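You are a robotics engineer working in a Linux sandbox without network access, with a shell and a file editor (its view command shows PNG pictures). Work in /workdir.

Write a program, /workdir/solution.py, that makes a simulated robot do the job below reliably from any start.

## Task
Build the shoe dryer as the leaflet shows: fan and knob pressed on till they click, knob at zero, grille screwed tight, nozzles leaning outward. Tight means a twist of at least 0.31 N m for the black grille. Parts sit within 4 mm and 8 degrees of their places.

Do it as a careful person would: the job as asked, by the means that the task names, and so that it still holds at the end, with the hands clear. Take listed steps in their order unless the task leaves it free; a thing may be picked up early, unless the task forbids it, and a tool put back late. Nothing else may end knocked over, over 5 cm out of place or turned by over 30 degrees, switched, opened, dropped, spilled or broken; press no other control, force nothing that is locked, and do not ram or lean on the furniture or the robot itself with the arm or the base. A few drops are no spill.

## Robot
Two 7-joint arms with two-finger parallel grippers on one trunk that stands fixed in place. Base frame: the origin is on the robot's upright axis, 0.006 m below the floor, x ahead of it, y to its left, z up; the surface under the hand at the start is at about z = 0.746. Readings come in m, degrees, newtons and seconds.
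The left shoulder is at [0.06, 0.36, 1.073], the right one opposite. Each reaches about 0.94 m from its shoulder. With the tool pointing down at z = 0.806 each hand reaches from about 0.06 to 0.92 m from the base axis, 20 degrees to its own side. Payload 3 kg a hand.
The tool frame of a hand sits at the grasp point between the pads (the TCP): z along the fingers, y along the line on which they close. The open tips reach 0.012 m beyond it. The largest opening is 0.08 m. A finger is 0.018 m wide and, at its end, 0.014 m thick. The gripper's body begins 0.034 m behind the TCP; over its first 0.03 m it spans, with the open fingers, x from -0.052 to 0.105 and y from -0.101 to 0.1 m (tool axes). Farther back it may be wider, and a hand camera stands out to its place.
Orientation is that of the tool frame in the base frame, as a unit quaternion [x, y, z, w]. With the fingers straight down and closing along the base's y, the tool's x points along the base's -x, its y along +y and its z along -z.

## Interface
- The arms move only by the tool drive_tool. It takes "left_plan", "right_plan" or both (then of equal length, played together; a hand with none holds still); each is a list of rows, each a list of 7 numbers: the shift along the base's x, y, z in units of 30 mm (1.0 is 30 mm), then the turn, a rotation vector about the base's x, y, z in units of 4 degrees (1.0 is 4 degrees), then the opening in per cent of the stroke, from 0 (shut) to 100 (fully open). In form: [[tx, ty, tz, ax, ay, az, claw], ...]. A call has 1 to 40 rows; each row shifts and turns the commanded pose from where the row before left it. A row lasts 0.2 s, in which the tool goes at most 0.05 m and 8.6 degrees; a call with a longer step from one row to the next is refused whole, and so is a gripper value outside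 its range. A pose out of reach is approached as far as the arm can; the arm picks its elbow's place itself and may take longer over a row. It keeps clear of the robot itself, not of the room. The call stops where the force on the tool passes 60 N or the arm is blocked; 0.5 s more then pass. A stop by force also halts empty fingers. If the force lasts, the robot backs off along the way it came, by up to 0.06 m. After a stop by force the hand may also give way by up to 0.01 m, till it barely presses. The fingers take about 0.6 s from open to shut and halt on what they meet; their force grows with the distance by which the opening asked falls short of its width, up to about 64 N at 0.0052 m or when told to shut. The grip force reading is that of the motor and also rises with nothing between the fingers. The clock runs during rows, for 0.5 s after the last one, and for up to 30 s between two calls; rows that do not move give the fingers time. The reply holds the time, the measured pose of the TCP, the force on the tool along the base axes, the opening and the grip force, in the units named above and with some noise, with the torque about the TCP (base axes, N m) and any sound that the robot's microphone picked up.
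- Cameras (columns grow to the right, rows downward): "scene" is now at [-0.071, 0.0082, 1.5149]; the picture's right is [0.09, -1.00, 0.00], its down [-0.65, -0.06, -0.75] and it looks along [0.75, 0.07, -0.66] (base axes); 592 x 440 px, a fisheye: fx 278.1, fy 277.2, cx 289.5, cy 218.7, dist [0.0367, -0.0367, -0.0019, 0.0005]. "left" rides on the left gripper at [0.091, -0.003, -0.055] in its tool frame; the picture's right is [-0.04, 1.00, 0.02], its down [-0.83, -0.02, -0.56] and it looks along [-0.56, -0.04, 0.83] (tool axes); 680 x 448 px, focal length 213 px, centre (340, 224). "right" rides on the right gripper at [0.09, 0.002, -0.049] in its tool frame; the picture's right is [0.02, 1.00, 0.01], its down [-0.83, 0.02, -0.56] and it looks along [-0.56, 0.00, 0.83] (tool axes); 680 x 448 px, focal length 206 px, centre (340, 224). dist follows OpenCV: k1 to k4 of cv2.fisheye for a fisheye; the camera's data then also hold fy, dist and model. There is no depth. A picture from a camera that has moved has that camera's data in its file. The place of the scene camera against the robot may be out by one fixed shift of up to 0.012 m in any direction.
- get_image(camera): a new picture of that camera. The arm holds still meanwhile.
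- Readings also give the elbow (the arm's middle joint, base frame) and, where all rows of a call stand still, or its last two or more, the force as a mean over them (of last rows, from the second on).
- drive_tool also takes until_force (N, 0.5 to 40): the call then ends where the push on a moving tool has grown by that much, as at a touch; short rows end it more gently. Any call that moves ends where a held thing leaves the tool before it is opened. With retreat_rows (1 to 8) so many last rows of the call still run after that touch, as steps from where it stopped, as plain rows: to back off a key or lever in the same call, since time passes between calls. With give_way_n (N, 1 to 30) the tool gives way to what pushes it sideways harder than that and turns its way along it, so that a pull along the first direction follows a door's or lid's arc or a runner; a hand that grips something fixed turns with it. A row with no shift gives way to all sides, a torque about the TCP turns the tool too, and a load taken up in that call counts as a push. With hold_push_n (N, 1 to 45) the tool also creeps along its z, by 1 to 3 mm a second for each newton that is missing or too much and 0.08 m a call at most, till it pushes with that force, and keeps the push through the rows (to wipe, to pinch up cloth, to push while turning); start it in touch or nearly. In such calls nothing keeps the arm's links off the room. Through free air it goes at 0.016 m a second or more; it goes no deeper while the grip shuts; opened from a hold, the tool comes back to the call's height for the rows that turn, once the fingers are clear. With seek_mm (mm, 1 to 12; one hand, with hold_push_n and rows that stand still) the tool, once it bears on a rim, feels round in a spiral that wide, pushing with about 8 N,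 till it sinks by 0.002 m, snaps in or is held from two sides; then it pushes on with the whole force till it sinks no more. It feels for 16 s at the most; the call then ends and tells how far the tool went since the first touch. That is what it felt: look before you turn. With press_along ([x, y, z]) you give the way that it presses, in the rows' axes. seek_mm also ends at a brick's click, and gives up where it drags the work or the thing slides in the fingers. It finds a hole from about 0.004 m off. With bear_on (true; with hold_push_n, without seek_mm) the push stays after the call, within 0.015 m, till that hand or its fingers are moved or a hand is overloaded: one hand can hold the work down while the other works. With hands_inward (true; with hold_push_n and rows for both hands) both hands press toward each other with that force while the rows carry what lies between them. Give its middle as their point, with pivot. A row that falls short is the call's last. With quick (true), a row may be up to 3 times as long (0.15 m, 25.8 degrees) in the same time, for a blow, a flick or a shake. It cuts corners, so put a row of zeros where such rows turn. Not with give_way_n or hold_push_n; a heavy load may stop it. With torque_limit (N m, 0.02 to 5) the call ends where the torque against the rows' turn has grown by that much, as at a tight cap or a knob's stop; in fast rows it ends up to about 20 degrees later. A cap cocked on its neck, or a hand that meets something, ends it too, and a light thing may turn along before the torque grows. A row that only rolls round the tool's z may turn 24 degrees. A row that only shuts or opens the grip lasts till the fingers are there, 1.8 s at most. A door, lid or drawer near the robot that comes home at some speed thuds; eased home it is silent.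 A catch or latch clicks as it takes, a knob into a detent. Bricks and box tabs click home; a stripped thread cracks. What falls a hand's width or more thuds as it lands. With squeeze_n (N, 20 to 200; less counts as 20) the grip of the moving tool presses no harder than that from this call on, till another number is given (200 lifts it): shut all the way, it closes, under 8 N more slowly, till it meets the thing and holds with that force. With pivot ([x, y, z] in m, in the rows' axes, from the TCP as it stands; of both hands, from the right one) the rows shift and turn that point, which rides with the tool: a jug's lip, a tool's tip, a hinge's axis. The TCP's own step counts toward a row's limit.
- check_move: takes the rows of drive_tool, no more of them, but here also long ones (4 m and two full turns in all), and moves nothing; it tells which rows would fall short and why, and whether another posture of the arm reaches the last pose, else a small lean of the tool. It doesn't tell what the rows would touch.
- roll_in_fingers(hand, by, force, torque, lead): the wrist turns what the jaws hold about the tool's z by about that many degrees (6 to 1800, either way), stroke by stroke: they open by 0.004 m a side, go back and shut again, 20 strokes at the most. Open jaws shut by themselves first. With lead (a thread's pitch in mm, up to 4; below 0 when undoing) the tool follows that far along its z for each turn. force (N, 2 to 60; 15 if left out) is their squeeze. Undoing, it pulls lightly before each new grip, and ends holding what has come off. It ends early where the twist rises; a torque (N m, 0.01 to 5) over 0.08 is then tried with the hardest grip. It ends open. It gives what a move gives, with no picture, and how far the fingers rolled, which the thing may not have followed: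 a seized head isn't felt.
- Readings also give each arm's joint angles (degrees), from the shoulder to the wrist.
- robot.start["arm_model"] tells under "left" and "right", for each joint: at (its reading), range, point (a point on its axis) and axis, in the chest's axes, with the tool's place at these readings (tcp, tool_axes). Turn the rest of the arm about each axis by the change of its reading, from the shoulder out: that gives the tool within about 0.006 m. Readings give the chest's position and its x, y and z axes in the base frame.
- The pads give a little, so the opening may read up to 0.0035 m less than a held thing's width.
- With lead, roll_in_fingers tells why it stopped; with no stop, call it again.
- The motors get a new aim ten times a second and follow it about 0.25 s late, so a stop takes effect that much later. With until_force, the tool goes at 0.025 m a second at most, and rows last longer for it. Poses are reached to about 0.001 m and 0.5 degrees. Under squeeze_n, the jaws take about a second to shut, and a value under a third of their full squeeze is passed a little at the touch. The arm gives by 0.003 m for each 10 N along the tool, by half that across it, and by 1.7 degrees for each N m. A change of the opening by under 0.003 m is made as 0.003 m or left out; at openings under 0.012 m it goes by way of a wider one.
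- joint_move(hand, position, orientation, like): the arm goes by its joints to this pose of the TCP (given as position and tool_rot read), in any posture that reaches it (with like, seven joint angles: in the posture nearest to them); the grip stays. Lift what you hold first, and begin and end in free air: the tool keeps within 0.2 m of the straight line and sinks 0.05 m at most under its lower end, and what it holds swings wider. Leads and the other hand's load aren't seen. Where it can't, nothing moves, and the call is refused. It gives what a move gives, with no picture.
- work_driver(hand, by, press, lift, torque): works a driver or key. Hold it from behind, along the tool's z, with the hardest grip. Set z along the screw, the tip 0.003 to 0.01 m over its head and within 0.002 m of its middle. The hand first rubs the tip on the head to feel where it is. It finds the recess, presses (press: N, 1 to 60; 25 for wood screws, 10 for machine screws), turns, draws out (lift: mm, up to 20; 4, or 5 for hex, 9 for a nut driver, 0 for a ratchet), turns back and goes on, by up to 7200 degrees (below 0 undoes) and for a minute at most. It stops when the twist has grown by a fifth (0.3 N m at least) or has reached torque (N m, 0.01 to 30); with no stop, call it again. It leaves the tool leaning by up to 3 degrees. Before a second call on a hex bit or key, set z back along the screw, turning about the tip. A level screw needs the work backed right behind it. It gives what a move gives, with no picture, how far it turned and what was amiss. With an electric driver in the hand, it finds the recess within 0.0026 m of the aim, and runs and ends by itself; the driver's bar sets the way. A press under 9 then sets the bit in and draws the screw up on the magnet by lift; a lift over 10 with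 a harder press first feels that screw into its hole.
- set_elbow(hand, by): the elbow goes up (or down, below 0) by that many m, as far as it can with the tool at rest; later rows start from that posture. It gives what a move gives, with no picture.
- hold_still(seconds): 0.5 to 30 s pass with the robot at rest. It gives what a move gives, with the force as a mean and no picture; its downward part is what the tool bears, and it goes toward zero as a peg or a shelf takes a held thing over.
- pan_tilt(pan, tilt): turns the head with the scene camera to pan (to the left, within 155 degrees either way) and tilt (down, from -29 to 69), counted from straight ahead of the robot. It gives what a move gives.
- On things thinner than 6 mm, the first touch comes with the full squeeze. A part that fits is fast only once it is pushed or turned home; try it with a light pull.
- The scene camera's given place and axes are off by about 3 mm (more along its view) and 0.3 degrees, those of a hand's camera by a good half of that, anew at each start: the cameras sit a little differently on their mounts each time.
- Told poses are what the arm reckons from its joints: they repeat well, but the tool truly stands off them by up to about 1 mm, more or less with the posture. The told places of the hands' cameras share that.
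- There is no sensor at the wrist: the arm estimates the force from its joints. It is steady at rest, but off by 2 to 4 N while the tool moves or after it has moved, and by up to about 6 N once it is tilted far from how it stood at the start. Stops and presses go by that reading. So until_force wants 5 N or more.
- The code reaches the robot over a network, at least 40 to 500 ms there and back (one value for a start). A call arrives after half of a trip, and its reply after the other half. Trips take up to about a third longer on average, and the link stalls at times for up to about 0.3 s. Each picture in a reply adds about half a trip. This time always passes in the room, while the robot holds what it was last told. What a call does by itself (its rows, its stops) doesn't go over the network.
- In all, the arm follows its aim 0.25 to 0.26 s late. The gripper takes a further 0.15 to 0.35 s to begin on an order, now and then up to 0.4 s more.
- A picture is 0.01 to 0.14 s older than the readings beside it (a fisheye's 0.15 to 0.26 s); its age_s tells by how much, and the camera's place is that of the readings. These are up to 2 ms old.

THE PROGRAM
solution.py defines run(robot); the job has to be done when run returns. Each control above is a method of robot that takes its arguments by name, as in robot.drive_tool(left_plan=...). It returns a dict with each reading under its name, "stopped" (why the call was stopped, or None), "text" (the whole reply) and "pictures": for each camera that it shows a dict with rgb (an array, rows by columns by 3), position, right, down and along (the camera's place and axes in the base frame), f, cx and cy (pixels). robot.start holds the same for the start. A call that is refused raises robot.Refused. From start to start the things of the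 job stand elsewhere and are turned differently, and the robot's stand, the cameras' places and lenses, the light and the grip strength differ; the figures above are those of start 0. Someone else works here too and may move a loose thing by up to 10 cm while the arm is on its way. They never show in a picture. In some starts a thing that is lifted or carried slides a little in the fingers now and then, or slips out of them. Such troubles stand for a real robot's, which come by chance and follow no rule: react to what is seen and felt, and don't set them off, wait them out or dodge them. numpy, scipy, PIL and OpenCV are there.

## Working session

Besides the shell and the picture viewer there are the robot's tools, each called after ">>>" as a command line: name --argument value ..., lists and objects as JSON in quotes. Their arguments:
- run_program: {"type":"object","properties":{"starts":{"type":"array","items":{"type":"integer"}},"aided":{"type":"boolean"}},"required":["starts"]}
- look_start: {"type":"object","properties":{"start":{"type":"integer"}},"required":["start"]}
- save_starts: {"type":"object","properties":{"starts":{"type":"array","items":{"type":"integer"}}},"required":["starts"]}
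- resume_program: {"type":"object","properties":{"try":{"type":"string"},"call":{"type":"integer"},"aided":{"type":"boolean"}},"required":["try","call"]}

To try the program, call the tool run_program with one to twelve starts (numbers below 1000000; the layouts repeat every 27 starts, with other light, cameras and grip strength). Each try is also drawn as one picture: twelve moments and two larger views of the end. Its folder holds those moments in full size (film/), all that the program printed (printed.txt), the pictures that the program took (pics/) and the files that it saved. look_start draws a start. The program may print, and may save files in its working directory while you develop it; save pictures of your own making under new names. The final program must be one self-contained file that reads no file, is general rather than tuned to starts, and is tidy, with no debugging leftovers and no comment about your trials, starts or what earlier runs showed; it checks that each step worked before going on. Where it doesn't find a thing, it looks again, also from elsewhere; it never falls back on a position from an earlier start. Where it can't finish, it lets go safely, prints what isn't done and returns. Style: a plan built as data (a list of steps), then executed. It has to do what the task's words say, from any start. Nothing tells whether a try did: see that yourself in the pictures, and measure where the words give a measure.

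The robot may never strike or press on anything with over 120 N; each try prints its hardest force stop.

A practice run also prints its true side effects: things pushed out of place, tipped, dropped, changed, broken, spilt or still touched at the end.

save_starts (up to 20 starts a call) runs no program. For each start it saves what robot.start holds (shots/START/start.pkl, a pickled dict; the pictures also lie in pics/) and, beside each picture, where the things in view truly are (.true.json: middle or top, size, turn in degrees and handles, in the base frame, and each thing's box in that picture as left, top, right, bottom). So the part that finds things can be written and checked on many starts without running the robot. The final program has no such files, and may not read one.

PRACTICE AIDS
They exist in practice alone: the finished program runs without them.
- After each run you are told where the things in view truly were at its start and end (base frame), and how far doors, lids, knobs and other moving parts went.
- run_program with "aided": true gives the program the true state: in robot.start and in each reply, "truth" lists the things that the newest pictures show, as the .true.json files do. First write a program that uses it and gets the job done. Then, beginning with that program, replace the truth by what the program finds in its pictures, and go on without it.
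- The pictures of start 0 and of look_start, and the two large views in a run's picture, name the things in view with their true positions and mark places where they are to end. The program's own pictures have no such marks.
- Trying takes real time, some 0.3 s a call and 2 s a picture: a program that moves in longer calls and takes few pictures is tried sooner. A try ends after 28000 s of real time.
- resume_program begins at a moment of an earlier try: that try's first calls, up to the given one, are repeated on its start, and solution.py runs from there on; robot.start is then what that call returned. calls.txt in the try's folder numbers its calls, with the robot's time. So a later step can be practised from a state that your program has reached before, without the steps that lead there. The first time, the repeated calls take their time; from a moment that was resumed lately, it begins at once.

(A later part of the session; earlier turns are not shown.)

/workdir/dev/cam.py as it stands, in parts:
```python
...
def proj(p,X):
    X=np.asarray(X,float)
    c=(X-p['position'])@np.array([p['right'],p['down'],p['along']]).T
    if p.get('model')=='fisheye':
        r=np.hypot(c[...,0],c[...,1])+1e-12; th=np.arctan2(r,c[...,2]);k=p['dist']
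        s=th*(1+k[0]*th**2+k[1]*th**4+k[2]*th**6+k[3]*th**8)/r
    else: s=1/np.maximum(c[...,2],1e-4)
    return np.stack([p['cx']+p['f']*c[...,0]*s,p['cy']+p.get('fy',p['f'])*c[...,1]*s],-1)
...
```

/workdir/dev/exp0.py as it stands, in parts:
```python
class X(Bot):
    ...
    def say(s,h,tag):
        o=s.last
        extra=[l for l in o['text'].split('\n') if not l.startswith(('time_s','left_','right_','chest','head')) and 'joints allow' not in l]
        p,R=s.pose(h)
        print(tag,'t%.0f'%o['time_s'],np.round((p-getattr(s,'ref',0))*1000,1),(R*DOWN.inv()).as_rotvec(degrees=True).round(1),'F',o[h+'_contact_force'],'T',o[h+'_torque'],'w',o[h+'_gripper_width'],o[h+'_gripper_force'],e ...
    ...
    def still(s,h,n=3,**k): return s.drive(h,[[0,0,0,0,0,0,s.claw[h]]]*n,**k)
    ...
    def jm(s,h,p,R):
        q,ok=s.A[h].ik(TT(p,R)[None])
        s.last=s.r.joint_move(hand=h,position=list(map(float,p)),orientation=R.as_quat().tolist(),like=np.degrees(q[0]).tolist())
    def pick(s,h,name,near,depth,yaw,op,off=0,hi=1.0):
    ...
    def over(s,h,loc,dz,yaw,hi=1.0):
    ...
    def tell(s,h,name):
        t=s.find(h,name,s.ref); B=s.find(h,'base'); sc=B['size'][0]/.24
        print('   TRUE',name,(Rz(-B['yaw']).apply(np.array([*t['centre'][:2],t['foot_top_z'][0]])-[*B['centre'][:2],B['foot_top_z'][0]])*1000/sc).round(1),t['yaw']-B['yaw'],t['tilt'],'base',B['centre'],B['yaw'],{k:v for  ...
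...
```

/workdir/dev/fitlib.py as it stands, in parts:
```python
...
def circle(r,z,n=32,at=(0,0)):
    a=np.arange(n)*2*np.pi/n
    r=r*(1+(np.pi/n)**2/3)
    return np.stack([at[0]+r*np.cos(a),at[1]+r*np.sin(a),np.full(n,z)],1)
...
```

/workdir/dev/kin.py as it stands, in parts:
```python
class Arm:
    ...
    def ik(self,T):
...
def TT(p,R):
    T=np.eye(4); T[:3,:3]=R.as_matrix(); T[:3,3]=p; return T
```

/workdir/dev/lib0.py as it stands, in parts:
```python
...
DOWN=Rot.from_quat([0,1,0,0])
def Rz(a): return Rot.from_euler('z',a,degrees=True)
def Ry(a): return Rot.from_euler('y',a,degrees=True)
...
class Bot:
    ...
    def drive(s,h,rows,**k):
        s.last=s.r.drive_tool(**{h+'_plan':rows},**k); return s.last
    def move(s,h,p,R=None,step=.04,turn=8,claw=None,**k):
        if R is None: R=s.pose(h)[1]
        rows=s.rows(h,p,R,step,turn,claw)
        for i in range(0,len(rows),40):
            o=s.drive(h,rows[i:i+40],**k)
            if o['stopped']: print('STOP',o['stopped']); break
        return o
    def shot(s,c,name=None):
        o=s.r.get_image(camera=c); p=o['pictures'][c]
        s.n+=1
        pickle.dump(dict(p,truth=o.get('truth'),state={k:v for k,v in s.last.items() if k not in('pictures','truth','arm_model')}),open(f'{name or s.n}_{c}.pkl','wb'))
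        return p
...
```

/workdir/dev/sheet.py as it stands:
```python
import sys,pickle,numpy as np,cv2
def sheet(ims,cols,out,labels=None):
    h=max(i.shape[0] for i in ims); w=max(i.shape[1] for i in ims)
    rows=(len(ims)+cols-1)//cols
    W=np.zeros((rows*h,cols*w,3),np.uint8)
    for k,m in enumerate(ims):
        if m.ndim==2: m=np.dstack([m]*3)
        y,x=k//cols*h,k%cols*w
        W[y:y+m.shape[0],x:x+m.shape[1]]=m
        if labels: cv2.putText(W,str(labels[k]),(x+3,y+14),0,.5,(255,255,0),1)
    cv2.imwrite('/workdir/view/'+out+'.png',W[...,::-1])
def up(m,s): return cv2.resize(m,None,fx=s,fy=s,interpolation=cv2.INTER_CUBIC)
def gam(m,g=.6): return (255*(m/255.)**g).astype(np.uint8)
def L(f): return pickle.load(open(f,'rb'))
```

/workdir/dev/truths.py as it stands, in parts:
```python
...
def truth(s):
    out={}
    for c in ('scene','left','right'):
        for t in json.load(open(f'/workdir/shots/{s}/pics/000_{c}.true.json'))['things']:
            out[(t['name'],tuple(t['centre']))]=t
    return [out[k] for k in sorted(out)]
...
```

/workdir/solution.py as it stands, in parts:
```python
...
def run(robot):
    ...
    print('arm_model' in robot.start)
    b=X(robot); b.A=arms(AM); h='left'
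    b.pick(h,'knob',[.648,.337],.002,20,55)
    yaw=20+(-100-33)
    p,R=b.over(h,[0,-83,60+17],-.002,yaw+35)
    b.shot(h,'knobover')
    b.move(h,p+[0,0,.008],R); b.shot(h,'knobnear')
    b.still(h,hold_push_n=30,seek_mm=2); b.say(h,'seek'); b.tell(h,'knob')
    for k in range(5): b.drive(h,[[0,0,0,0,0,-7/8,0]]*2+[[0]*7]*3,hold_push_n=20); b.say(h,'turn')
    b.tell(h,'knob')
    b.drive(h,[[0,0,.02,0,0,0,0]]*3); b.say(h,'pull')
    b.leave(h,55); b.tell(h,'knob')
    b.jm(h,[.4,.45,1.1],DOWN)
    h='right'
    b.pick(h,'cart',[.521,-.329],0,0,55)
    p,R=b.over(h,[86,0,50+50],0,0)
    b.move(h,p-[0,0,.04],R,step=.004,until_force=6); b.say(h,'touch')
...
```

>>> resume_program --try "008_start21" --call 79 --aided true

```text
start 21: the program ran to its end; ended at 336 s after 120 calls; force stops 0; side effects: none; picture: runs/010_start21/film.png
truly, at the start (base frame, m): shoe dryer base middle [0.648, 0.02, 0.771], turned -95.0 degrees; short black duct middle [0.705, -0.194, 0.778], turned 158.0 degrees; teal nozzle middle [0.791, 0.417, 0.789], turned -144.0 degrees; short black duct middle [0.681, -0.297, 0.778], turned -64.0 degrees; teal nozzle middle [0.717, 0.379, 0.789], turned 97.0 degrees; long white duct middle [0.663, -0.381, 0.807], turned -64.0 degrees; teal nozzle middle [0.801, 0.278, 0.789], turned -83.0 degrees; long white duct middle [0.865, -0.38, 0.746], turned -106.0 degrees; teal nozzle middle [0.735, 0.24, 0.789], turned 66.0 degrees; yellow charcoal cartridge middle [0.582, -0.336, 0.764], turned -96.0 degrees; yellow charcoal cartridge middle [0.521, -0.329, 0.764], turned -96.0 degrees; blue filter middle [0.546, 0.401, 0.748], turned 152.0 degrees; white fan wheel middle [0.56, -0.228, 0.753], turned -96.0 degrees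; black grille middle [0.576, 0.222, 0.757], turned 126.0 degrees; orange timer knob middle [0.648, 0.337, 0.748], turned 33.0 degrees; duct board middle [0.632, -0.274, 0.742], turned -96.0 degrees
truly, at the end (base frame, m): shoe dryer base middle [0.652, 0.021, 0.771], turned -100.0 degrees; short black duct middle [0.705, -0.194, 0.778], turned 158.0 degrees; teal nozzle middle [0.791, 0.417, 0.789], turned -144.0 degrees; short black duct middle [0.681, -0.297, 0.778], turned -64.0 degrees; teal nozzle middle [0.717, 0.379, 0.789], turned 97.0 degrees; long white duct middle [0.709, -0.072, 0.856], turned 80.0 degrees; teal nozzle middle [0.801, 0.278, 0.789], turned -83.0 degrees; long white duct middle [0.865, -0.38, 0.746], turned -106.0 degrees; teal nozzle middle [0.822, 0.033, 0.749], turned 109.0 degrees; yellow charcoal cartridge middle [0.582, -0.336, 0.764], turned -96.0 degrees; yellow charcoal cartridge middle [0.638, -0.059, 0.781], turned -96.0 degrees; blue filter middle [0.652, 0.022, 0.797], turned 147.0 degrees; black grille middle [0.652, 0.021, 0.806], turned -118.0 degrees; orange timer knob middle [0.574, 0.035, 0.799], turned -99.0 degrees; duct board middle [0.632, -0.274, 0.742], turned -96.0 degrees
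F [-2.5, -3.9, 7.4] T [0.25, 0.77, 0.23] w 0.0266 66.3 ['the right tool went since the first touch: [0.0008, 0.0005, 0.0]']
   TRUE long [85.4 76.8 59.7] 179.0 1 base [0.652, 0.021, 0.771] -100.0 {}
push t262 [ 1.3  0.8 -0.2] [ 0.   0.5 79.9] F [-10.6, -4.7, 28.5] T [-0.18, 1.02, 0.17] w 0.0266 65.8 []
   TRUE long [85.4 76.8 59.7] 180.0 1 base [0.652, 0.021, 0.771] -100.0 {}
pull t263 [ 1.6  1.1 -0.2] [ 0.   0.5 79.9] F [-6.3, -4.2, 24.7] T [-0.03, 0.78, 0.14] w 0.0266 65.7 []
left t268 [  1.    1.1 124.9] [-0.2  0.1 79.9] F [0.4, -1.5, -0.4] T [0.09, 0.24, 0.1] w 0.0476 0.1 []
   TRUE long [85.6 75.8 59.7] 180.0 0 base [0.652, 0.021, 0.771] -100.0 {}
picked nozzle t282 [ 31.3 324.8 192.3] [ 0.2 -0.2 66. ] F [1.7, 1.1, -1.8] T [-0.12, 0.25, -0.07] w 0.0434 65.5 []
STOP stopped in row 8 (left hand): the force on the tool changed by as much as was asked; the commanded pose now lies on the row's line, as far along as the tool got
set t288 [-238.3  -28.3 -101.2] [ 0.   0.1 66. ] F [1.5, 1.1, -0.2] T [-0.09, 0.15, 0.08] w 0.0434 65.5 ["stopped in row 8 (left hand): the force on the tool changed by as much as was asked; the commanded pose now lies on the row's line, as far along as the tool got"]
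left t291 [-239.7  -27.2   92.3] [ 0.   0.1 66. ] F [0.3, 0.2, -2.3] T [0.11, -0.03, 0.01] w 0.0724 0.0 []
picked nozzle t306 [-251.5  -54.   190.3] [ 0.1  0.2 66.1] F [1.5, -1.6, -0.7] T [0.19, 0.3, 0.04] w 0.0428 65.8 []
STOP stopped in row 6 (right hand): the force on the tool changed by as much as was asked; the commanded pose now lies on the row's line, as far along as the tool got
touch t314 [ 0.2 -0.  18.3] [   0.1   -0.1 -100.2] F [2.5, -0.1, 0.7] T [0.1, 0.38, 0.08] w 0.0428 65.9 ["stopped in row 6 (right hand): the force on the tool changed by as much as was asked; the commanded pose now lies on the row's line, as far along as the tool got"]
seek t331 [ 1.2 -1.6 18.2] [   0.4    0.1 -101.3] F [1.8, 0.3, 7.3] T [0.23, 0.67, 0.05] w 0.0428 65.8 ['the right tool went since the first touch: [0.0009, -0.0017, -0.0001]']
   TRUE teal [ 91.6  77.9 199.1] -1.0 1 base [0.652, 0.021, 0.771] -100.0 {}
push t332 [ 1.4 -1.4 17.9] [   1.     0.4 -100.2] F [-0.3, -1.0, 16.8] T [0.64, 0.46, 0.18] w 0.0428 65.7 []
   TRUE teal [ 91.6  77.9 199.1] 0.0 2 base [0.652, 0.021, 0.771] -100.0 {}
left t336 [  0.1  -2.7 110.1] [   0.1   -0.3 -100.2] F [3.7, -0.4, -1.7] T [0.22, 0.54, 0.25] w 0.0718 0.1 []
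   TRUE teal [-43.3 173.3 -44. ] 209.0 131 base [0.652, 0.021, 0.771] -100.0 {}
```

```bash
cd /workdir; head -24 runs/010_start21/printed.txt | sed 's/; the commanded pose[^]]*//; s/stopped in row//' | cut -c1-330
```

```text
True
picked knob t176 [648.1 336.8 999.9] [ 0.2  0.1 20. ] F [1.6, 1.3, -1.9] T [-0.22, 0.13, 0.02] w 0.025 65.8 []
seek t185 [0.5 0.2 1.6] [  0.   -0.4 -77.7] F [0.0, 1.1, 1.8] T [0.07, 0.1, 0.12] w 0.025 65.8 ['the left tool went since the first touch: [0.001, 0.0004, -0.0073]', ' 3 (left hand): it sank and bears again, or is held from two sides]
   TRUE knob [ -0.3 -83.1  61.8] 36.0 1 base [0.645, 0.02, 0.771] -100.0 {}
turn t186 [0.6 0.2 1.4] [ -0.1  -0.5 -84.7] F [-5.3, 5.6, 19.8] T [0.08, 0.35, 0.16] w 0.025 65.7 []
turn t188 [0.7 0.3 1.3] [ -0.1  -0.6 -91.3] F [-5.8, 4.8, 20.7] T [0.0, 0.31, 0.04] w 0.025 66.0 []
turn t190 [0.9 0.4 1.4] [ -0.3  -0.7 -98.8] F [-5.6, 5.1, 19.9] T [0.06, 0.33, 0.03] w 0.025 66.6 []
turn t191 [0.8 0.4 1.3] [  -0.1   -0.7 -105.6] F [-7.0, 4.7, 19.8] T [0.02, 0.4, 0.01] w 0.025 66.2 []
turn t193 [0.7 0.3 1.3] [   0.    -0.7 -112.7] F [-5.9, 3.8, 18.8] T [-0.01, 0.23, -0.04] w 0.025 65.4 []
   TRUE knob [ -0.4 -82.   60.8] 1.0 1 base [0.645, 0.02, 0.771] -100.0 {}
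pull t194 [0.8 0.4 1.4] [   0.    -0.7 -112.7] F [-5.3, 3.0, 16.3] T [-0.02, 0.19, -0.04] w 0.025 65.9 []
left t198 [  0.7   1.  190.1] [  -0.1   -0.7 -112.7] F [0.6, 1.0, -1.9] T [-0.02, 0.07, -0.07] w 0.0439 0.0 []
   TRUE knob [ -0.4 -82.   61.8] 1.0 0 base [0.651, 0.018, 0.771] -100.0 {}
picked cart t209 [ -46.3 -362.8  197.4] [ 0.  -0.2  0.1] F [3.1, -1.1, -1.5] T [0.13, 0.31, -0.05] w 0.0228 66.6 []
STOP  11 (right hand): the force on the tool changed by as much as was asked
touch t218 [ 0.2  0.1 -3.1] [ 0.1 -0.2  0. ] F [2.8, -0.1, -1.9] T [0.11, 0.34, 0.12] w 0.0228 66.0 [" 11 (right hand): the force on the tool changed by as much as was asked]
seek t221 [  1.4   0.8 -22.3] [-0.2  0.3  0. ] F [0.0, -3.1, 1.3] T [0.27, 0.24, 0.06] w 0.0228 65.7 ['the right tool went since the first touch: [0.0005, 0.0001, -0.0178]', ' 3 (right hand): it sank and bears again, or is held from two sides]
   TRUE cart [84.9  1.1 26.2] 4.0 0 base [0.651, 0.018, 0.771] -100.0 {}
left t224 [  1.    0.2 172. ] [-0.1  0.5  0. ] F [1.7, -0.9, -1.7] T [0.06, 0.25, 0.15] w 0.0438 0.1 []
   TRUE cart [85.1  0.1 26.2] 4.0 0 base [0.652, 0.021, 0.771] -100.0 {}
picked long t235 [  26.3 -318.4  223.2] [  0.2   0.2 -64. ] F [1.2, -0.9, 1.9] T [0.08, 0.37, 0.16] w 0.0266 65.5 []
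STOP  10 (right hand): the force on the tool changed by as much as was asked
touch t243 [ 0.   0.5 -0.1] [-0.2  0.  80.2] F [0.3, -1.4, 0.3] T [0.17, 0.13, 0.2] w 0.0266 65.6 [" 10 (right hand): the force on the tool changed by as much as was asked]
seek t260 [ 1.   0.7 -0.3] [ 0.1  0.4 79. ] F [-2.5, -3.9, 7.4] T [0.25, 0.77, 0.23] w 0.0266 66.3 ['the right tool went since the first touch: [0.0008, 0.0005, 0.0]']
```

```bash
cd /workdir; cat dev/lib0.py dev/kin.py dev/exp0.py - > solution.py <<'E'
def run(robot):
    np.set_printoptions(suppress=True)
    b=X(robot); h='left'
    b.pick(h,'knob',[.648,.337],.0,20,55)
    yaw=20+(-100-33)
    p,R=b.over(h,[0,-83,60+17],0,yaw)
    b.move(h,p+[0,0,.010],R)
    b.still(h,hold_push_n=10,seek_mm=2); b.say(h,'seek'); b.tell(h,'knob')
    for F in (15,20,25,30,35,40,45): b.still(h,4,hold_push_n=F); b.say(h,f'push{F}')
    b.tell(h,'knob')
    b.drive(h,[[0,0,.05,0,0,0,0]]*2+[[0]*7]*2); b.say(h,'pull')
    b.drive(h,[[0,0,.05,0,0,0,0]]*2+[[0]*7]*2); b.say(h,'pull')
    for k in range(5): b.drive(h,[[0,0,.05,0,0,0,0]]*2+[[0]*7]*2,until_force=20); b.say(h,'pull'); 
    b.tell(h,'knob')
E
sed -i "s/for k in range(5): b.drive/for k in range(3): b.drive/" solution.py
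```

```text
(no output)
```

>>> resume_program --try "008_start21" --call 79 --aided true

```text
start 21: the program ran to its end; ended at 203 s after 34 calls; force stops 0; side effects: dryer knob is still touched; picture: runs/011_start21/film.png
truly, at the start (base frame, m): shoe dryer base middle [0.648, 0.02, 0.771], turned -95.0 degrees; short black duct middle [0.705, -0.194, 0.778], turned 158.0 degrees; teal nozzle middle [0.791, 0.417, 0.789], turned -144.0 degrees; short black duct middle [0.681, -0.297, 0.778], turned -64.0 degrees; teal nozzle middle [0.717, 0.379, 0.789], turned 97.0 degrees; long white duct middle [0.663, -0.381, 0.807], turned -64.0 degrees; teal nozzle middle [0.801, 0.278, 0.789], turned -83.0 degrees; long white duct middle [0.865, -0.38, 0.746], turned -106.0 degrees; teal nozzle middle [0.735, 0.24, 0.789], turned 66.0 degrees; yellow charcoal cartridge middle [0.582, -0.336, 0.764], turned -96.0 degrees; yellow charcoal cartridge middle [0.521, -0.329, 0.764], turned -96.0 degrees; blue filter middle [0.546, 0.401, 0.748], turned 152.0 degrees; white fan wheel middle [0.56, -0.228, 0.753], turned -96.0 degrees; black grille middle [0.576, 0.222, 0.757], turned 126.0 degrees; orange timer knob middle [0.648, 0.337, 0.748], turned 33.0 degrees; duct board middle [0.632, -0.274, 0.742], turned -96.0 degrees
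truly, at the end (base frame, m): shoe dryer base middle [0.645, 0.02, 0.771], turned -100.0 degrees; short black duct middle [0.705, -0.194, 0.778], turned 158.0 degrees; short black duct middle [0.681, -0.297, 0.778], turned -64.0 degrees; teal nozzle middle [0.717, 0.379, 0.789], turned 97.0 degrees; long white duct middle [0.663, -0.381, 0.807], turned -64.0 degrees; teal nozzle middle [0.801, 0.278, 0.789], turned -83.0 degrees; long white duct middle [0.865, -0.38, 0.746], turned -106.0 degrees; teal nozzle middle [0.735, 0.24, 0.789], turned 66.0 degrees; yellow charcoal cartridge middle [0.582, -0.336, 0.764], turned -96.0 degrees; yellow charcoal cartridge middle [0.521, -0.329, 0.764], turned -96.0 degrees; blue filter middle [0.646, 0.021, 0.797], turned 147.0 degrees; black grille middle [0.645, 0.02, 0.806], turned -119.0 degrees; orange timer knob middle [0.568, 0.035, 0.798], turned -100.0 degrees; nozzle board middle [0.68, 0.319, 0.742], turned -83.0 degrees; duct board middle [0.632, -0.274, 0.742], turned -96.0 degrees; shoe dryer leaflet middle [0.961, 0.202, 0.865], turned -95.0 degrees
picked knob t176 [ 647.9  337.1 1000.1] [ 0.1  0.2 19.8] F [0.5, 1.8, -1.8] T [-0.21, 0.04, 0.09] w 0.0248 66.4 []
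seek t186 [0.9 1.2 1.7] [   0.1   -0.1 -112.8] F [0.5, 1.1, -0.7] T [-0.1, 0.05, 0.05] w 0.0248 65.8 ['the left tool went since the first touch: [0.0009, 0.0014, -0.0073]', 'stopped in row 3 (left hand): it sank and bears again, or is held from two sides; the commanded pose is now the measured one']
   TRUE knob [ -1.5 -82.2  61.8] 0.0 0 base [0.645, 0.02, 0.771] -100.0 {}
push15 t188 [1.2 1.1 1.5] [   0.1   -0.3 -112.8] F [-5.1, 4.4, 14.4] T [0.03, 0.16, 0.06] w 0.0248 66.1 []
push20 t189 [1.2 1.1 1.5] [   0.1   -0.3 -112.8] F [-6.7, 5.6, 18.7] T [0.04, 0.18, 0.05] w 0.0248 65.1 []
push25 t191 [1.2 1.1 1.5] [   0.1   -0.3 -112.8] F [-9.0, 7.1, 25.2] T [0.08, 0.23, 0.05] w 0.0248 66.0 []
push30 t192 [1.2 1.4 0.2] [   0.4   -0.5 -112.8] F [-10.7, 8.4, 29.2] T [0.01, 0.1, 0.08] w 0.0248 66.2 ['heard: snap']
push35 t193 [1.2 1.3 0.2] [   0.4   -0.5 -112.8] F [-12.4, 9.3, 35.0] T [0.03, 0.14, 0.07] w 0.0248 65.9 []
push40 t195 [ 1.2  1.3 -0.1] [   0.1   -0.4 -112.8] F [-13.0, 10.1, 38.5] T [0.12, 0.37, 0.13] w 0.0247 66.0 []
push45 t196 [ 1.2  1.3 -0.2] [   0.1   -0.4 -112.8] F [-15.3, 12.1, 45.5] T [0.12, 0.45, 0.14] w 0.0247 66.1 []
   TRUE knob [ -1.5 -82.2  59.7] 0.0 0 base [0.645, 0.02, 0.771] -100.0 {}
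pull t198 [ 1.2  1.3 -0.2] [   0.1   -0.4 -112.8] F [-13.1, 10.9, 38.5] T [0.07, 0.31, 0.1] w 0.0247 65.7 []
pull t199 [ 1.2  1.3 -0.2] [   0.1   -0.4 -112.8] F [-10.4, 9.1, 32.0] T [0.03, 0.27, 0.11] w 0.0247 65.8 []
pull t200 [ 1.2  1.3 -0.2] [   0.1   -0.4 -112.8] F [-8.1, 7.5, 25.7] T [0.01, 0.21, 0.11] w 0.0247 65.8 []
pull t202 [ 1.2  1.3 -0.2] [   0.1   -0.4 -112.8] F [-5.6, 5.8, 19.2] T [-0.01, 0.17, 0.11] w 0.0247 66.0 []
pull t203 [ 1.2  1.2 -0.2] [   0.1   -0.4 -112.8] F [-4.0, 4.5, 13.9] T [-0.03, 0.11, 0.17] w 0.0247 66.2 []
   TRUE knob [ -1.5 -82.2  60.8] 0.0 0 base [0.645, 0.02, 0.771] -100.0 {}
```

```bash
cd /workdir; python3 - <<'E'
import sys; sys.path.insert(0,'dev')
from sheet import *; from cam import *; from truths import truth
ims=[];S=[0,2,4,5,8,9,12,16,22,23,25,26]
for s in S:
    P=L(f'shots/{s}/start.pkl')['pictures']; z=[t for t in truth(s) if 'base' in t['name']][0]['foot_top_z'][0]
    y,x=np.meshgrid(np.arange(1.0,-.9,-.004),np.arange(1.3,.1,-.004))
    m=gam(cv2.remap(P['scene']['rgb'],proj(P['scene'],np.stack([x,y,x*0+z],-1)).astype(np.float32),None,cv2.INTER_LINEAR))
    for xx in np.arange(.2,1.3,.2):
        for yy in np.arange(-.8,1,.2): cv2.circle(m,(int((1-yy)/.004),int((1.3-xx)/.004)),2,(255,0,0) if abs(yy)<.01 or abs(xx-.4)<.01 else (0,255,255),-1)
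    ims.append(m)
sheet(ims,4,'a',S)
for t in L('runs/004_start0/all_scene.pkl')['truth']:
    if 'board' in t['name'] or 'leaf' in t['name']: print(t)
for t in L('runs/004_start0/leaf11_left.pkl')['truth']:
    if 'board' in t['name'] or 'leaf' in t['name']: print(t)
E
```

```text
{'name': 'nozzle board', 'centre': [0.704, 0.386, 0.755], 'size': [0.262, 0.311, 0.019], 'yaw': -93.0, 'tilt': 0, 'foot_top_z': [0.746, 0.765]}
{'name': 'shoe dryer leaflet', 'centre': [0.977, 0.228, 0.878], 'size': [0.42, 0.193, 0.265], 'yaw': -93.0, 'tilt': 0, 'foot_top_z': [0.746, 1.011]}
```

View /workdir/view/a.png

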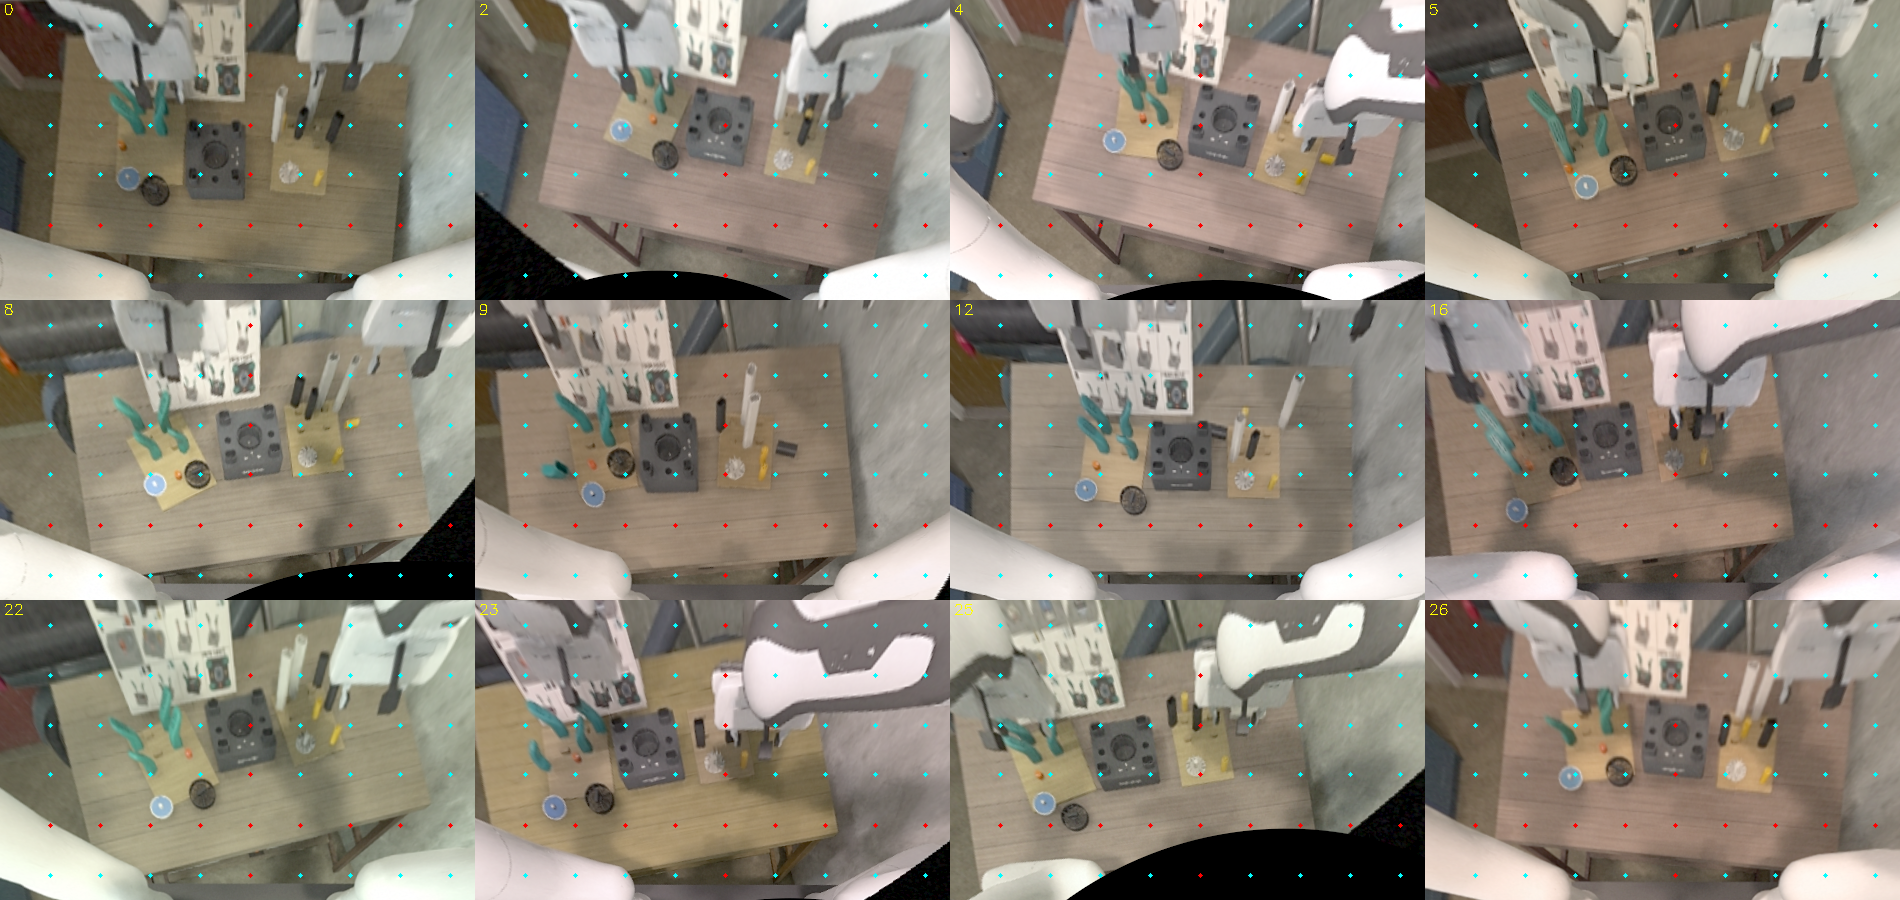

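```bash
cd /workdir; cat dev/lib0.py dev/kin.py dev/exp0.py - > solution.py <<'E'
def run(robot):
    b=X(robot)
    B=[t for t in robot.start['truth'] if 'base' in t['name']][0]; xb,yb=B['centre'][:2]
    def go(h,p,R):
        p=np.array(p,float); S=b.A[h].point[0]
        for k in range(30):
            q,ok=b.A[h].ik(TT(p,R)[None])
            if ok[0] and q[0,3]>np.radians(45): break
            p[:2]+=(S[:2]-p[:2])*.02
        try: b.jm(h,p,R)
        except robot.Refused as e: print('refused',h,p,e)
    for h,s in(('left',1),('right',-1)):
        go(h,[.56,s*.22,1.12],DOWN)
    for h in('left','right'): b.shot(h,'O')
    go('right',[.36,-.33,1.1],DOWN)
    for h,s in(('left',1),('right',-1)):
        for n,dx,dy,z,yaw,tilt in [('E',0,.12,.28,60,0),('A',-.08,.33,.28,0,0),('B',.05,.42,.28,-80,0),('C',.06,.16,.26,-140,0),('D',-.05,.08,.24,-30,25)]:
            go(h,[xb+dx,yb+s*dy,.74+z],Rz(s*yaw)*Ry(tilt)*DOWN); b.shot(h,n)
        go(h,[.36,s*.36,1.1],DOWN)
    robot.pan_tilt(pan=float(np.degrees(np.arctan2(yb,xb))),tilt=45)
    b.shot('scene','S')
E
```

```text
(no output)
```

>>> run_program --starts '[2,4,5,8,9,12,16,23,24]' --aided true

```text
start 2: the program ran to its end; ended at 47 s after 29 calls; force stops 0; side effects: none; picture: runs/012_start2/film.png
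truly, at the start (base frame, m): shoe dryer base middle [0.743, 0.02, 0.781], turned -101.0 degrees; short black duct middle [0.825, -0.32, 0.787], turned 129.0 degrees; teal nozzle middle [0.953, 0.311, 0.798], turned 67.0 degrees; short black duct middle [0.717, -0.293, 0.787], turned -156.0 degrees; teal nozzle middle [0.883, 0.368, 0.798], turned 163.0 degrees; long white duct middle [0.818, -0.206, 0.815], turned 110.0 degrees; teal nozzle middle [0.909, 0.209, 0.798], turned -113.0 degrees; long white duct middle [0.775, -0.376, 0.815], turned -160.0 degrees; teal nozzle middle [0.84, 0.239, 0.798], turned -114.0 degrees; yellow charcoal cartridge middle [0.778, -0.308, 0.773], turned -41.0 degrees; yellow charcoal cartridge middle [0.597, -0.319, 0.773], turned -102.0 degrees; blue filter middle [0.76, 0.408, 0.757], turned 70.0 degrees; white fan wheel middle [0.646, -0.225, 0.763], turned -102.0 degrees; black grille middle [0.658, 0.233, 0.764], turned -139.0 degrees; orange timer knob middle [0.798, 0.281, 0.758], turned 140.0 degrees; duct board middle [0.711, -0.277, 0.752], turned -102.0 degrees
truly, at the end (base frame, m): shoe dryer base middle [0.743, 0.02, 0.781], turned -101.0 degrees; short black duct middle [0.825, -0.32, 0.787], turned 129.0 degrees; teal nozzle middle [0.953, 0.311, 0.798], turned 67.0 degrees; short black duct middle [0.717, -0.293, 0.787], turned -156.0 degrees; teal nozzle middle [0.883, 0.368, 0.798], turned 163.0 degrees; long white duct middle [0.818, -0.206, 0.815], turned 110.0 degrees; teal nozzle middle [0.909, 0.209, 0.798], turned -113.0 degrees; long white duct middle [0.775, -0.376, 0.815], turned -160.0 degrees; teal nozzle middle [0.84, 0.239, 0.798], turned -114.0 degrees; yellow charcoal cartridge middle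 [0.778, -0.308, 0.773], turned -41.0 degrees; yellow charcoal cartridge middle [0.597, -0.319, 0.773], turned -102.0 degrees; blue filter middle [0.76, 0.408, 0.757], turned 70.0 degrees; white fan wheel middle [0.646, -0.225, 0.763], turned -102.0 degrees; black grille middle [0.658, 0.233, 0.764], turned -139.0 degrees; orange timer knob middle [0.798, 0.281, 0.758], turned 140.0 degrees

start 4: the program ran to its end; ended at 46 s after 29 calls; force stops 0; side effects: none; picture: runs/012_start4/film.png
truly, at the start (base frame, m): shoe dryer base middle [0.749, -0.088, 0.773], turned -104.0 degrees; short black duct middle [0.824, -0.321, 0.78], turned 104.0 degrees; teal nozzle middle [0.935, 0.241, 0.791], turned 82.0 degrees; short black duct middle [0.695, -0.412, 0.78], turned -105.0 degrees; teal nozzle middle [0.862, 0.251, 0.791], turned 82.0 degrees; long white duct middle [0.768, -0.391, 0.808], turned 6.0 degrees; teal nozzle middle [0.921, 0.133, 0.791], turned -98.0 degrees; long white duct middle [0.768, -0.287, 0.808], turned -55.0 degrees; teal nozzle middle [0.798, 0.154, 0.791], turned 124.0 degrees; yellow charcoal cartridge middle [0.644, -0.491, 0.746], turned 161.0 degrees; yellow charcoal cartridge middle [0.559, -0.381, 0.765], turned -109.0 degrees; blue filter middle [0.722, 0.333, 0.749], turned -60.0 degrees; white fan wheel middle [0.62, -0.29, 0.754], turned -109.0 degrees; black grille middle [0.662, 0.117, 0.755], turned 56.0 degrees; orange timer knob middle [0.804, 0.221, 0.75], turned -94.0 degrees; nozzle board middle [0.811, 0.203, 0.744], turned -98.0 degrees
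truly, at the end (base frame, m): shoe dryer base middle [0.749, -0.088, 0.773], turned -104.0 degrees; short black duct middle [0.824, -0.321, 0.78], turned 104.0 degrees; teal nozzle middle [0.935, 0.241, 0.791], turned 82.0 degrees; short black duct middle [0.695, -0.412, 0.78], turned -105.0 degrees; teal nozzle middle [0.862, 0.251, 0.791], turned 82.0 degrees; long white duct middle [0.768, -0.391, 0.808], turned 6.0 degrees; teal nozzle middle [0.921, 0.133, 0.791], turned -98.0 degrees; long white duct middle [0.768, -0.287, 0.808], turned -55.0 degrees; teal nozzle middle [0.798, 0.154, 0.791], turned 124.0 degrees; yellow charcoal cartridge middle [0.644, -0.491, 0.746], turned 161.0 degrees; yellow charcoal cartridge middle [0.559, -0.381, 0.765], turned -109.0 degrees; blue filter middle [0.722, 0.333, 0.749], turned -60.0 degrees; white fan wheel middle [0.62, -0.29, 0.754], turned -109.0 degrees; black grille middle [0.662, 0.117, 0.755], turned 56.0 degrees; orange timer knob middle [0.804, 0.221, 0.75], turned -94.0 degrees

start 5: the program ran to its end; ended at 41 s after 29 calls; force stops 0; side effects: none; picture: runs/012_start5/film.png
truly, at the start (base frame, m): shoe dryer base middle [0.736, 0.021, 0.781], turned -77.0 degrees; short black duct middle [0.834, -0.142, 0.788], turned -127.0 degrees; teal nozzle middle [0.767, 0.47, 0.8], turned 72.0 degrees; short black duct middle [0.85, -0.418, 0.754], turned 21.0 degrees; teal nozzle middle [0.667, 0.414, 0.8], turned 13.0 degrees; long white duct middle [0.871, -0.263, 0.818], turned -120.0 degrees; teal nozzle middle [0.77, 0.355, 0.8], turned -41.0 degrees; long white duct middle [0.934, -0.326, 0.818], turned 19.0 degrees; teal nozzle middle [0.683, 0.268, 0.8], turned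 -66.0 degrees; yellow charcoal cartridge middle [0.941, -0.192, 0.773], turned 120.0 degrees; yellow charcoal cartridge middle [0.72, -0.342, 0.773], turned -77.0 degrees; blue filter middle [0.537, 0.347, 0.756], turned 114.0 degrees; white fan wheel middle [0.724, -0.229, 0.762], turned -77.0 degrees; black grille middle [0.594, 0.2, 0.765], turned 173.0 degrees; orange timer knob middle [0.603, 0.415, 0.757], turned -13.0 degrees; duct board middle [0.81, -0.249, 0.75], turned -77.0 degrees
truly, at the end (base frame, m): shoe dryer base middle [0.736, 0.021, 0.781], turned -77.0 degrees; short black duct middle [0.834, -0.142, 0.788], turned -127.0 degrees; teal nozzle middle [0.767, 0.47, 0.8], turned 72.0 degrees; short black duct middle [0.85, -0.418, 0.754], turned 21.0 degrees; teal nozzle middle [0.667, 0.414, 0.8], turned 13.0 degrees; long white duct middle [0.871, -0.263, 0.818], turned -120.0 degrees; teal nozzle middle [0.77, 0.355, 0.8], turned -41.0 degrees; long white duct middle [0.934, -0.326, 0.818], turned 19.0 degrees; teal nozzle middle [0.683, 0.268, 0.8], turned -66.0 degrees; yellow charcoal cartridge middle [0.941, -0.192, 0.773], turned 120.0 degrees; yellow charcoal cartridge middle [0.72, -0.342, 0.773], turned -77.0 degrees; blue filter middle [0.537, 0.347, 0.756], turned 114.0 degrees; white fan wheel middle [0.724, -0.229, 0.762], turned -77.0 degrees; black grille middle [0.594, 0.2, 0.765], turned 173.0 degrees; orange timer knob middle [0.603, 0.415, 0.757], turned -13.0 degrees

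start 8: the program ran to its end; ended at 42 s after 29 calls; force stops 0; side effects: none; picture: runs/012_start8/film.png
truly, at the start (base frame, m): shoe dryer base middle [0.688, 0.002, 0.775], turned -81.0 degrees; short black duct middle [0.868, -0.179, 0.782], turned -121.0 degrees; teal nozzle middle [0.78, 0.444, 0.785], turned 109.0 degrees; short black duct middle [0.823, -0.231, 0.782], turned -178.0 degrees; teal nozzle middle [0.658, 0.373, 0.792], turned 117.0 degrees; long white duct middle [0.856, -0.343, 0.81], turned 149.0 degrees; teal nozzle middle [0.776, 0.313, 0.792], turned -63.0 degrees; long white duct middle [0.865, -0.271, 0.81], turned 90.0 degrees; teal nozzle middle [0.681, 0.26, 0.792], turned 152.0 degrees; yellow charcoal cartridge middle [0.788, -0.401, 0.749], turned 10.0 degrees; yellow charcoal cartridge middle [0.644, -0.334, 0.768], turned -83.0 degrees; blue filter middle [0.547, 0.366, 0.751], turned 103.0 degrees; white fan wheel middle [0.659, -0.229, 0.757], turned -83.0 degrees; black grille middle [0.582, 0.2, 0.76], turned 112.0 degrees; orange timer knob middle [0.58, 0.275, 0.752], turned 160.0 degrees; nozzle board middle [0.641, 0.304, 0.746], turned -63.0 degrees
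truly, at the end (base frame, m): shoe dryer base middle [0.688, 0.002, 0.775], turned -81.0 degrees; short black duct middle [0.868, -0.179, 0.782], turned -121.0 degrees; teal nozzle middle [0.78, 0.444, 0.785], turned 109.0 degrees; short black duct middle [0.823, -0.231, 0.782], turned -178.0 degrees; teal nozzle middle [0.658, 0.373, 0.792], turned 117.0 degrees; long white duct middle [0.856, -0.343, 0.81], turned 149.0 degrees; teal nozzle middle [0.776, 0.313, 0.792], turned -63.0 degrees; long white duct middle [0.865, -0.271, 0.81], turned 90.0 degrees; teal nozzle middle [0.681, 0.26, 0.792], turned 152.0 degrees; yellow charcoal cartridge middle [0.788, -0.401, 0.749], turned 10.0 degrees; yellow charcoal cartridge middle [0.644, -0.334, 0.768], turned -83.0 degrees; blue filter middle [0.547, 0.366, 0.751], turned 103.0 degrees; white fan wheel middle [0.659, -0.229, 0.757], turned -83.0 degrees; black grille middle [0.582, 0.2, 0.76], turned 112.0 degrees; orange timer knob middle [0.58, 0.275, 0.752], turned 160.0 degrees

start 9: the program ran to its end; ended at 50 s after 29 calls; force stops 0; side effects: none; picture: runs/012_start9/film.png
truly, at the start (base frame, m): shoe dryer base middle [0.632, 0.213, 0.788], turned 1.0 degrees; short black duct middle [0.766, 0.022, 0.795], turned -43.0 degrees; teal nozzle middle [0.759, 0.55, 0.806], turned 100.0 degrees; short black duct middle [0.679, -0.233, 0.763], turned 167.0 degrees; teal nozzle middle [0.587, 0.657, 0.766], turned 82.0 degrees; long white duct middle [0.792, -0.072, 0.823], turned 154.0 degrees; teal nozzle middle [0.777, 0.448, 0.806], turned -80.0 degrees; long white duct middle [0.703, -0.082, 0.823], turned 108.0 degrees; teal nozzle middle [0.709, 0.436, 0.806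], turned -80.0 degrees; yellow charcoal cartridge middle [0.634, -0.14, 0.781], turned -92.0 degrees; yellow charcoal cartridge middle [0.572, -0.137, 0.781], turned -92.0 degrees; blue filter middle [0.502, 0.514, 0.763], turned 26.0 degrees; white fan wheel middle [0.605, -0.034, 0.77], turned -92.0 degrees; black grille middle [0.616, 0.403, 0.774], turned -152.0 degrees; orange timer knob middle [0.613, 0.514, 0.765], turned 45.0 degrees; nozzle board middle [0.659, 0.48, 0.759], turned -80.0 degrees
truly, at the end (base frame, m): shoe dryer base middle [0.632, 0.213, 0.788], turned 1.0 degrees; short black duct middle [0.766, 0.022, 0.795], turned -43.0 degrees; teal nozzle middle [0.759, 0.55, 0.806], turned 100.0 degrees; short black duct middle [0.679, -0.233, 0.763], turned 167.0 degrees; teal nozzle middle [0.587, 0.657, 0.766], turned 82.0 degrees; long white duct middle [0.792, -0.072, 0.823], turned 154.0 degrees; teal nozzle middle [0.777, 0.448, 0.806], turned -80.0 degrees; long white duct middle [0.703, -0.082, 0.823], turned 108.0 degrees; teal nozzle middle [0.709, 0.436, 0.806], turned -80.0 degrees; yellow charcoal cartridge middle [0.634, -0.14, 0.781], turned -92.0 degrees; yellow charcoal cartridge middle [0.572, -0.137, 0.781], turned -92.0 degrees; blue filter middle [0.502, 0.514, 0.763], turned 26.0 degrees; white fan wheel middle [0.605, -0.034, 0.77], turned -92.0 degrees; black grille middle [0.616, 0.403, 0.774], turned -152.0 degrees; orange timer knob middle [0.613, 0.514, 0.765], turned 45.0 degrees

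start 12: the program ran to its end; ended at 41 s after 29 calls; force stops 0; side effects: none; picture: runs/012_start12/film.png
truly, at the start (base frame, m): shoe dryer base middle [0.631, 0.068, 0.783], turned -90.0 degrees; short black duct middle [0.666, -0.198, 0.79], turned -41.0 degrees; teal nozzle middle [0.76, 0.375, 0.801], turned 83.0 degrees; short black duct middle [0.751, -0.068, 0.758], turned 165.0 degrees; teal nozzle middle [0.685, 0.384, 0.801], turned 83.0 degrees; long white duct middle [0.655, -0.133, 0.817], turned -42.0 degrees; teal nozzle middle [0.747, 0.268, 0.801], turned -97.0 degrees; long white duct middle [0.797, -0.326, 0.81], turned 47.0 degrees; teal nozzle middle [0.652, 0.262, 0.801], turned 158.0 degrees; yellow charcoal cartridge middle [0.794, -0.17, 0.768], turned -39.0 degrees; yellow charcoal cartridge middle [0.54, -0.277, 0.776], turned -90.0 degrees; blue filter middle [0.523, 0.44, 0.76], turned -6.0 degrees; white fan wheel middle [0.567, -0.175, 0.765], turned -90.0 degrees; black grille middle [0.479, 0.255, 0.766], turned -19.0 degrees; orange timer knob middle [0.612, 0.398, 0.761], turned -167.0 degrees; nozzle board middle [0.633, 0.336, 0.755], turned -97.0 degrees
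truly, at the end (base frame, m): shoe dryer base middle [0.631, 0.068, 0.783], turned -90.0 degrees; short black duct middle [0.666, -0.198, 0.79], turned -41.0 degrees; teal nozzle middle [0.76, 0.375, 0.801], turned 83.0 degrees; short black duct middle [0.751, -0.068, 0.758], turned 165.0 degrees; teal nozzle middle [0.685, 0.384, 0.801], turned 83.0 degrees; long white duct middle [0.655, -0.133, 0.817], turned -42.0 degrees; teal nozzle middle [0.747, 0.268, 0.801], turned -97.0 degrees; long white duct middle [0.797, -0.326, 0.81], turned 47.0 degrees; teal nozzle middle [0.652, 0.262, 0.801], turned 158.0 degrees; yellow charcoal cartridge middle [0.794, -0.17, 0.768], turned -39.0 degrees; yellow charcoal cartridge middle [0.54, -0.277, 0.776], turned -90.0 degrees; blue filter middle [0.523, 0.44, 0.76], turned -6.0 degrees; white fan wheel middle [0.567, -0.175, 0.765], turned -90.0 degrees; black grille middle [0.479, 0.255, 0.766], turned -19.0 degrees; orange timer knob middle [0.612, 0.398, 0.761], turned -167.0 degrees; nozzle board middle [0.633, 0.336, 0.755], turned -97.0 degrees

start 16: the program ran to its end; ended at 45 s after 29 calls; force stops 0; side effects: none; picture: runs/012_start16/film.png
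truly, at the start (base frame, m): shoe dryer base middle [0.674, 0.245, 0.788], turned -83.0 degrees; short black duct middle [0.726, 0.0, 0.795], turned -156.0 degrees; teal nozzle middle [0.702, 0.643, 0.806], turned 43.0 degrees; short black duct middle [0.729, -0.086, 0.795], turned 12.0 degrees; teal nozzle middle [0.614, 0.613, 0.806], turned 28.0 degrees; long white duct middle [0.843, 0.012, 0.823], turned -108.0 degrees; teal nozzle middle [0.757, 0.504, 0.806], turned -73.0 degrees; long white duct middle [0.856, -0.073, 0.823], turned 54.0 degrees; teal nozzle middle [0.699, 0.459, 0.806], turned 105.0 degrees; yellow charcoal cartridge middle [0.782, -0.031, 0.781], turned -59.0 degrees; yellow charcoal cartridge middle [0.624, -0.111, 0.781], turned -79.0 degrees; blue filter middle [0.44, 0.611, 0.761], turned -139.0 degrees; white fan wheel middle [0.631, -0.003, 0.77], turned -79.0 degrees; black grille middle [0.581, 0.422, 0.773], turned 168.0 degrees; orange timer knob middle [0.605, 0.554, 0.765], turned 32.0 degrees; nozzle board middle [0.629, 0.521, 0.759], turned -73.0 degrees
truly, at the end (base frame, m): shoe dryer base middle [0.674, 0.245, 0.788], turned -83.0 degrees; short black duct middle [0.726, 0.0, 0.795], turned -156.0 degrees; teal nozzle middle [0.702, 0.643, 0.806], turned 43.0 degrees; short black duct middle [0.729, -0.086, 0.795], turned 12.0 degrees; teal nozzle middle [0.614, 0.613, 0.806], turned 28.0 degrees; long white duct middle [0.843, 0.012, 0.823], turned -108.0 degrees; teal nozzle middle [0.757, 0.504, 0.806], turned -73.0 degrees; long white duct middle [0.856, -0.073, 0.823], turned 54.0 degrees; teal nozzle middle [0.699, 0.459, 0.806], turned 105.0 degrees; yellow charcoal cartridge middle [0.782, -0.031,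 0.781], turned -59.0 degrees; yellow charcoal cartridge middle [0.624, -0.111, 0.781], turned -79.0 degrees; blue filter middle [0.44, 0.611, 0.761], turned -139.0 degrees; white fan wheel middle [0.631, -0.003, 0.77], turned -79.0 degrees; black grille middle [0.581, 0.422, 0.773], turned 168.0 degrees; orange timer knob middle [0.605, 0.554, 0.765], turned 32.0 degrees

start 23: the program ran to its end; ended at 48 s after 29 calls; force stops 0; side effects: none; picture: runs/012_start23/film.png
truly, at the start (base frame, m): shoe dryer base middle [0.659, 0.297, 0.79], turned -80.0 degrees; short black duct middle [0.709, 0.101, 0.796], turned -86.0 degrees; teal nozzle middle [0.749, 0.654, 0.807], turned 99.0 degrees; short black duct middle [0.729, -0.013, 0.796], turned 108.0 degrees; teal nozzle middle [0.618, 0.697, 0.807], turned -105.0 degrees; long white duct middle [0.859, -0.165, 0.768], turned 177.0 degrees; teal nozzle middle [0.769, 0.506, 0.807], turned 91.0 degrees; long white duct middle [0.799, -0.167, 0.768], turned -168.0 degrees; teal nozzle middle [0.693, 0.533, 0.807], turned -83.0 degrees; yellow charcoal cartridge middle [0.817, -0.109, 0.762], turned -177.0 degrees; yellow charcoal cartridge middle [0.625, -0.064, 0.782], turned -80.0 degrees; blue filter middle [0.46, 0.675, 0.761], turned -116.0 degrees; white fan wheel middle [0.635, 0.048, 0.77], turned -80.0 degrees; black grille middle [0.489, 0.494, 0.771], turned -6.0 degrees; orange timer knob middle [0.648, 0.582, 0.765], turned -179.0 degrees; nozzle board middle [0.644, 0.584, 0.758], turned -83.0 degrees
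truly, at the end (base frame, m): shoe dryer base middle [0.659, 0.297, 0.79], turned -80.0 degrees; short black duct middle [0.709, 0.101, 0.796], turned -86.0 degrees; teal nozzle middle [0.749, 0.654, 0.807], turned 99.0 degrees; short black duct middle [0.729, -0.013, 0.796], turned 108.0 degrees; teal nozzle middle [0.618, 0.697, 0.807], turned -105.0 degrees; long white duct middle [0.859, -0.165, 0.768], turned 177.0 degrees; teal nozzle middle [0.769, 0.506, 0.807], turned 91.0 degrees; long white duct middle [0.799, -0.167, 0.768], turned -168.0 degrees; teal nozzle middle [0.693, 0.533, 0.807], turned -83.0 degrees; yellow charcoal cartridge middle [0.625, -0.064, 0.782], turned -80.0 degrees; blue filter middle [0.46, 0.675, 0.761], turned -116.0 degrees; white fan wheel middle [0.635, 0.048, 0.77], turned -80.0 degrees; black grille middle [0.489, 0.494, 0.771], turned -6.0 degrees; orange timer knob middle [0.648, 0.582, 0.765], turned -179.0 degrees

start 24: the program ran to its end; ended at 43 s after 29 calls; force stops 0; side effects: none; picture: runs/012_start24/film.png
truly, at the start (base frame, m): shoe dryer base middle [0.665, 0.306, 0.789], turned -79.0 degrees; short black duct middle [0.743, 0.052, 0.796], turned 69.0 degrees; teal nozzle middle [0.718, 0.708, 0.808], turned 178.0 degrees; short black duct middle [0.717, 0.134, 0.796], turned 175.0 degrees; teal nozzle middle [0.642, 0.65, 0.808], turned 100.0 degrees; long white duct middle [0.858, 0.238, 0.768], turned 5.0 degrees; teal nozzle middle [0.733, 0.552, 0.808], turned -80.0 degrees; long white duct middle [0.828, 0.058, 0.825], turned -166.0 degrees; teal nozzle middle [0.67, 0.524, 0.808], turned 89.0 degrees; yellow charcoal cartridge middle [0.867, -0.032, 0.781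], turned -8.0 degrees; yellow charcoal cartridge middle [0.628, -0.045, 0.781], turned -81.0 degrees; blue filter middle [0.507, 0.683, 0.765], turned 7.0 degrees; white fan wheel middle [0.64, 0.065, 0.77], turned -81.0 degrees; black grille middle [0.517, 0.495, 0.774], turned 115.0 degrees; orange timer knob middle [0.575, 0.584, 0.766], turned -164.0 degrees; duct board middle [0.722, 0.039, 0.759], turned -81.0 degrees
truly, at the end (base frame, m): shoe dryer base middle [0.665, 0.306, 0.789], turned -79.0 degrees; short black duct middle [0.743, 0.052, 0.796], turned 69.0 degrees; teal nozzle middle [0.718, 0.708, 0.808], turned 178.0 degrees; short black duct middle [0.717, 0.134, 0.796], turned 175.0 degrees; teal nozzle middle [0.642, 0.65, 0.808], turned 100.0 degrees; long white duct middle [0.858, 0.238, 0.768], turned 5.0 degrees; teal nozzle middle [0.733, 0.552, 0.808], turned -80.0 degrees; long white duct middle [0.828, 0.058, 0.825], turned -166.0 degrees; teal nozzle middle [0.67, 0.524, 0.808], turned 89.0 degrees; yellow charcoal cartridge middle [0.867, -0.032, 0.781], turned -8.0 degrees; yellow charcoal cartridge middle [0.628, -0.045, 0.781], turned -81.0 degrees; blue filter middle [0.507, 0.683, 0.765], turned 7.0 degrees; white fan wheel middle [0.64, 0.065, 0.77], turned -81.0 degrees; black grille middle [0.517, 0.495, 0.774], turned 115.0 degrees; orange timer knob middle [0.575, 0.584, 0.766], turned -164.0 degrees
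```

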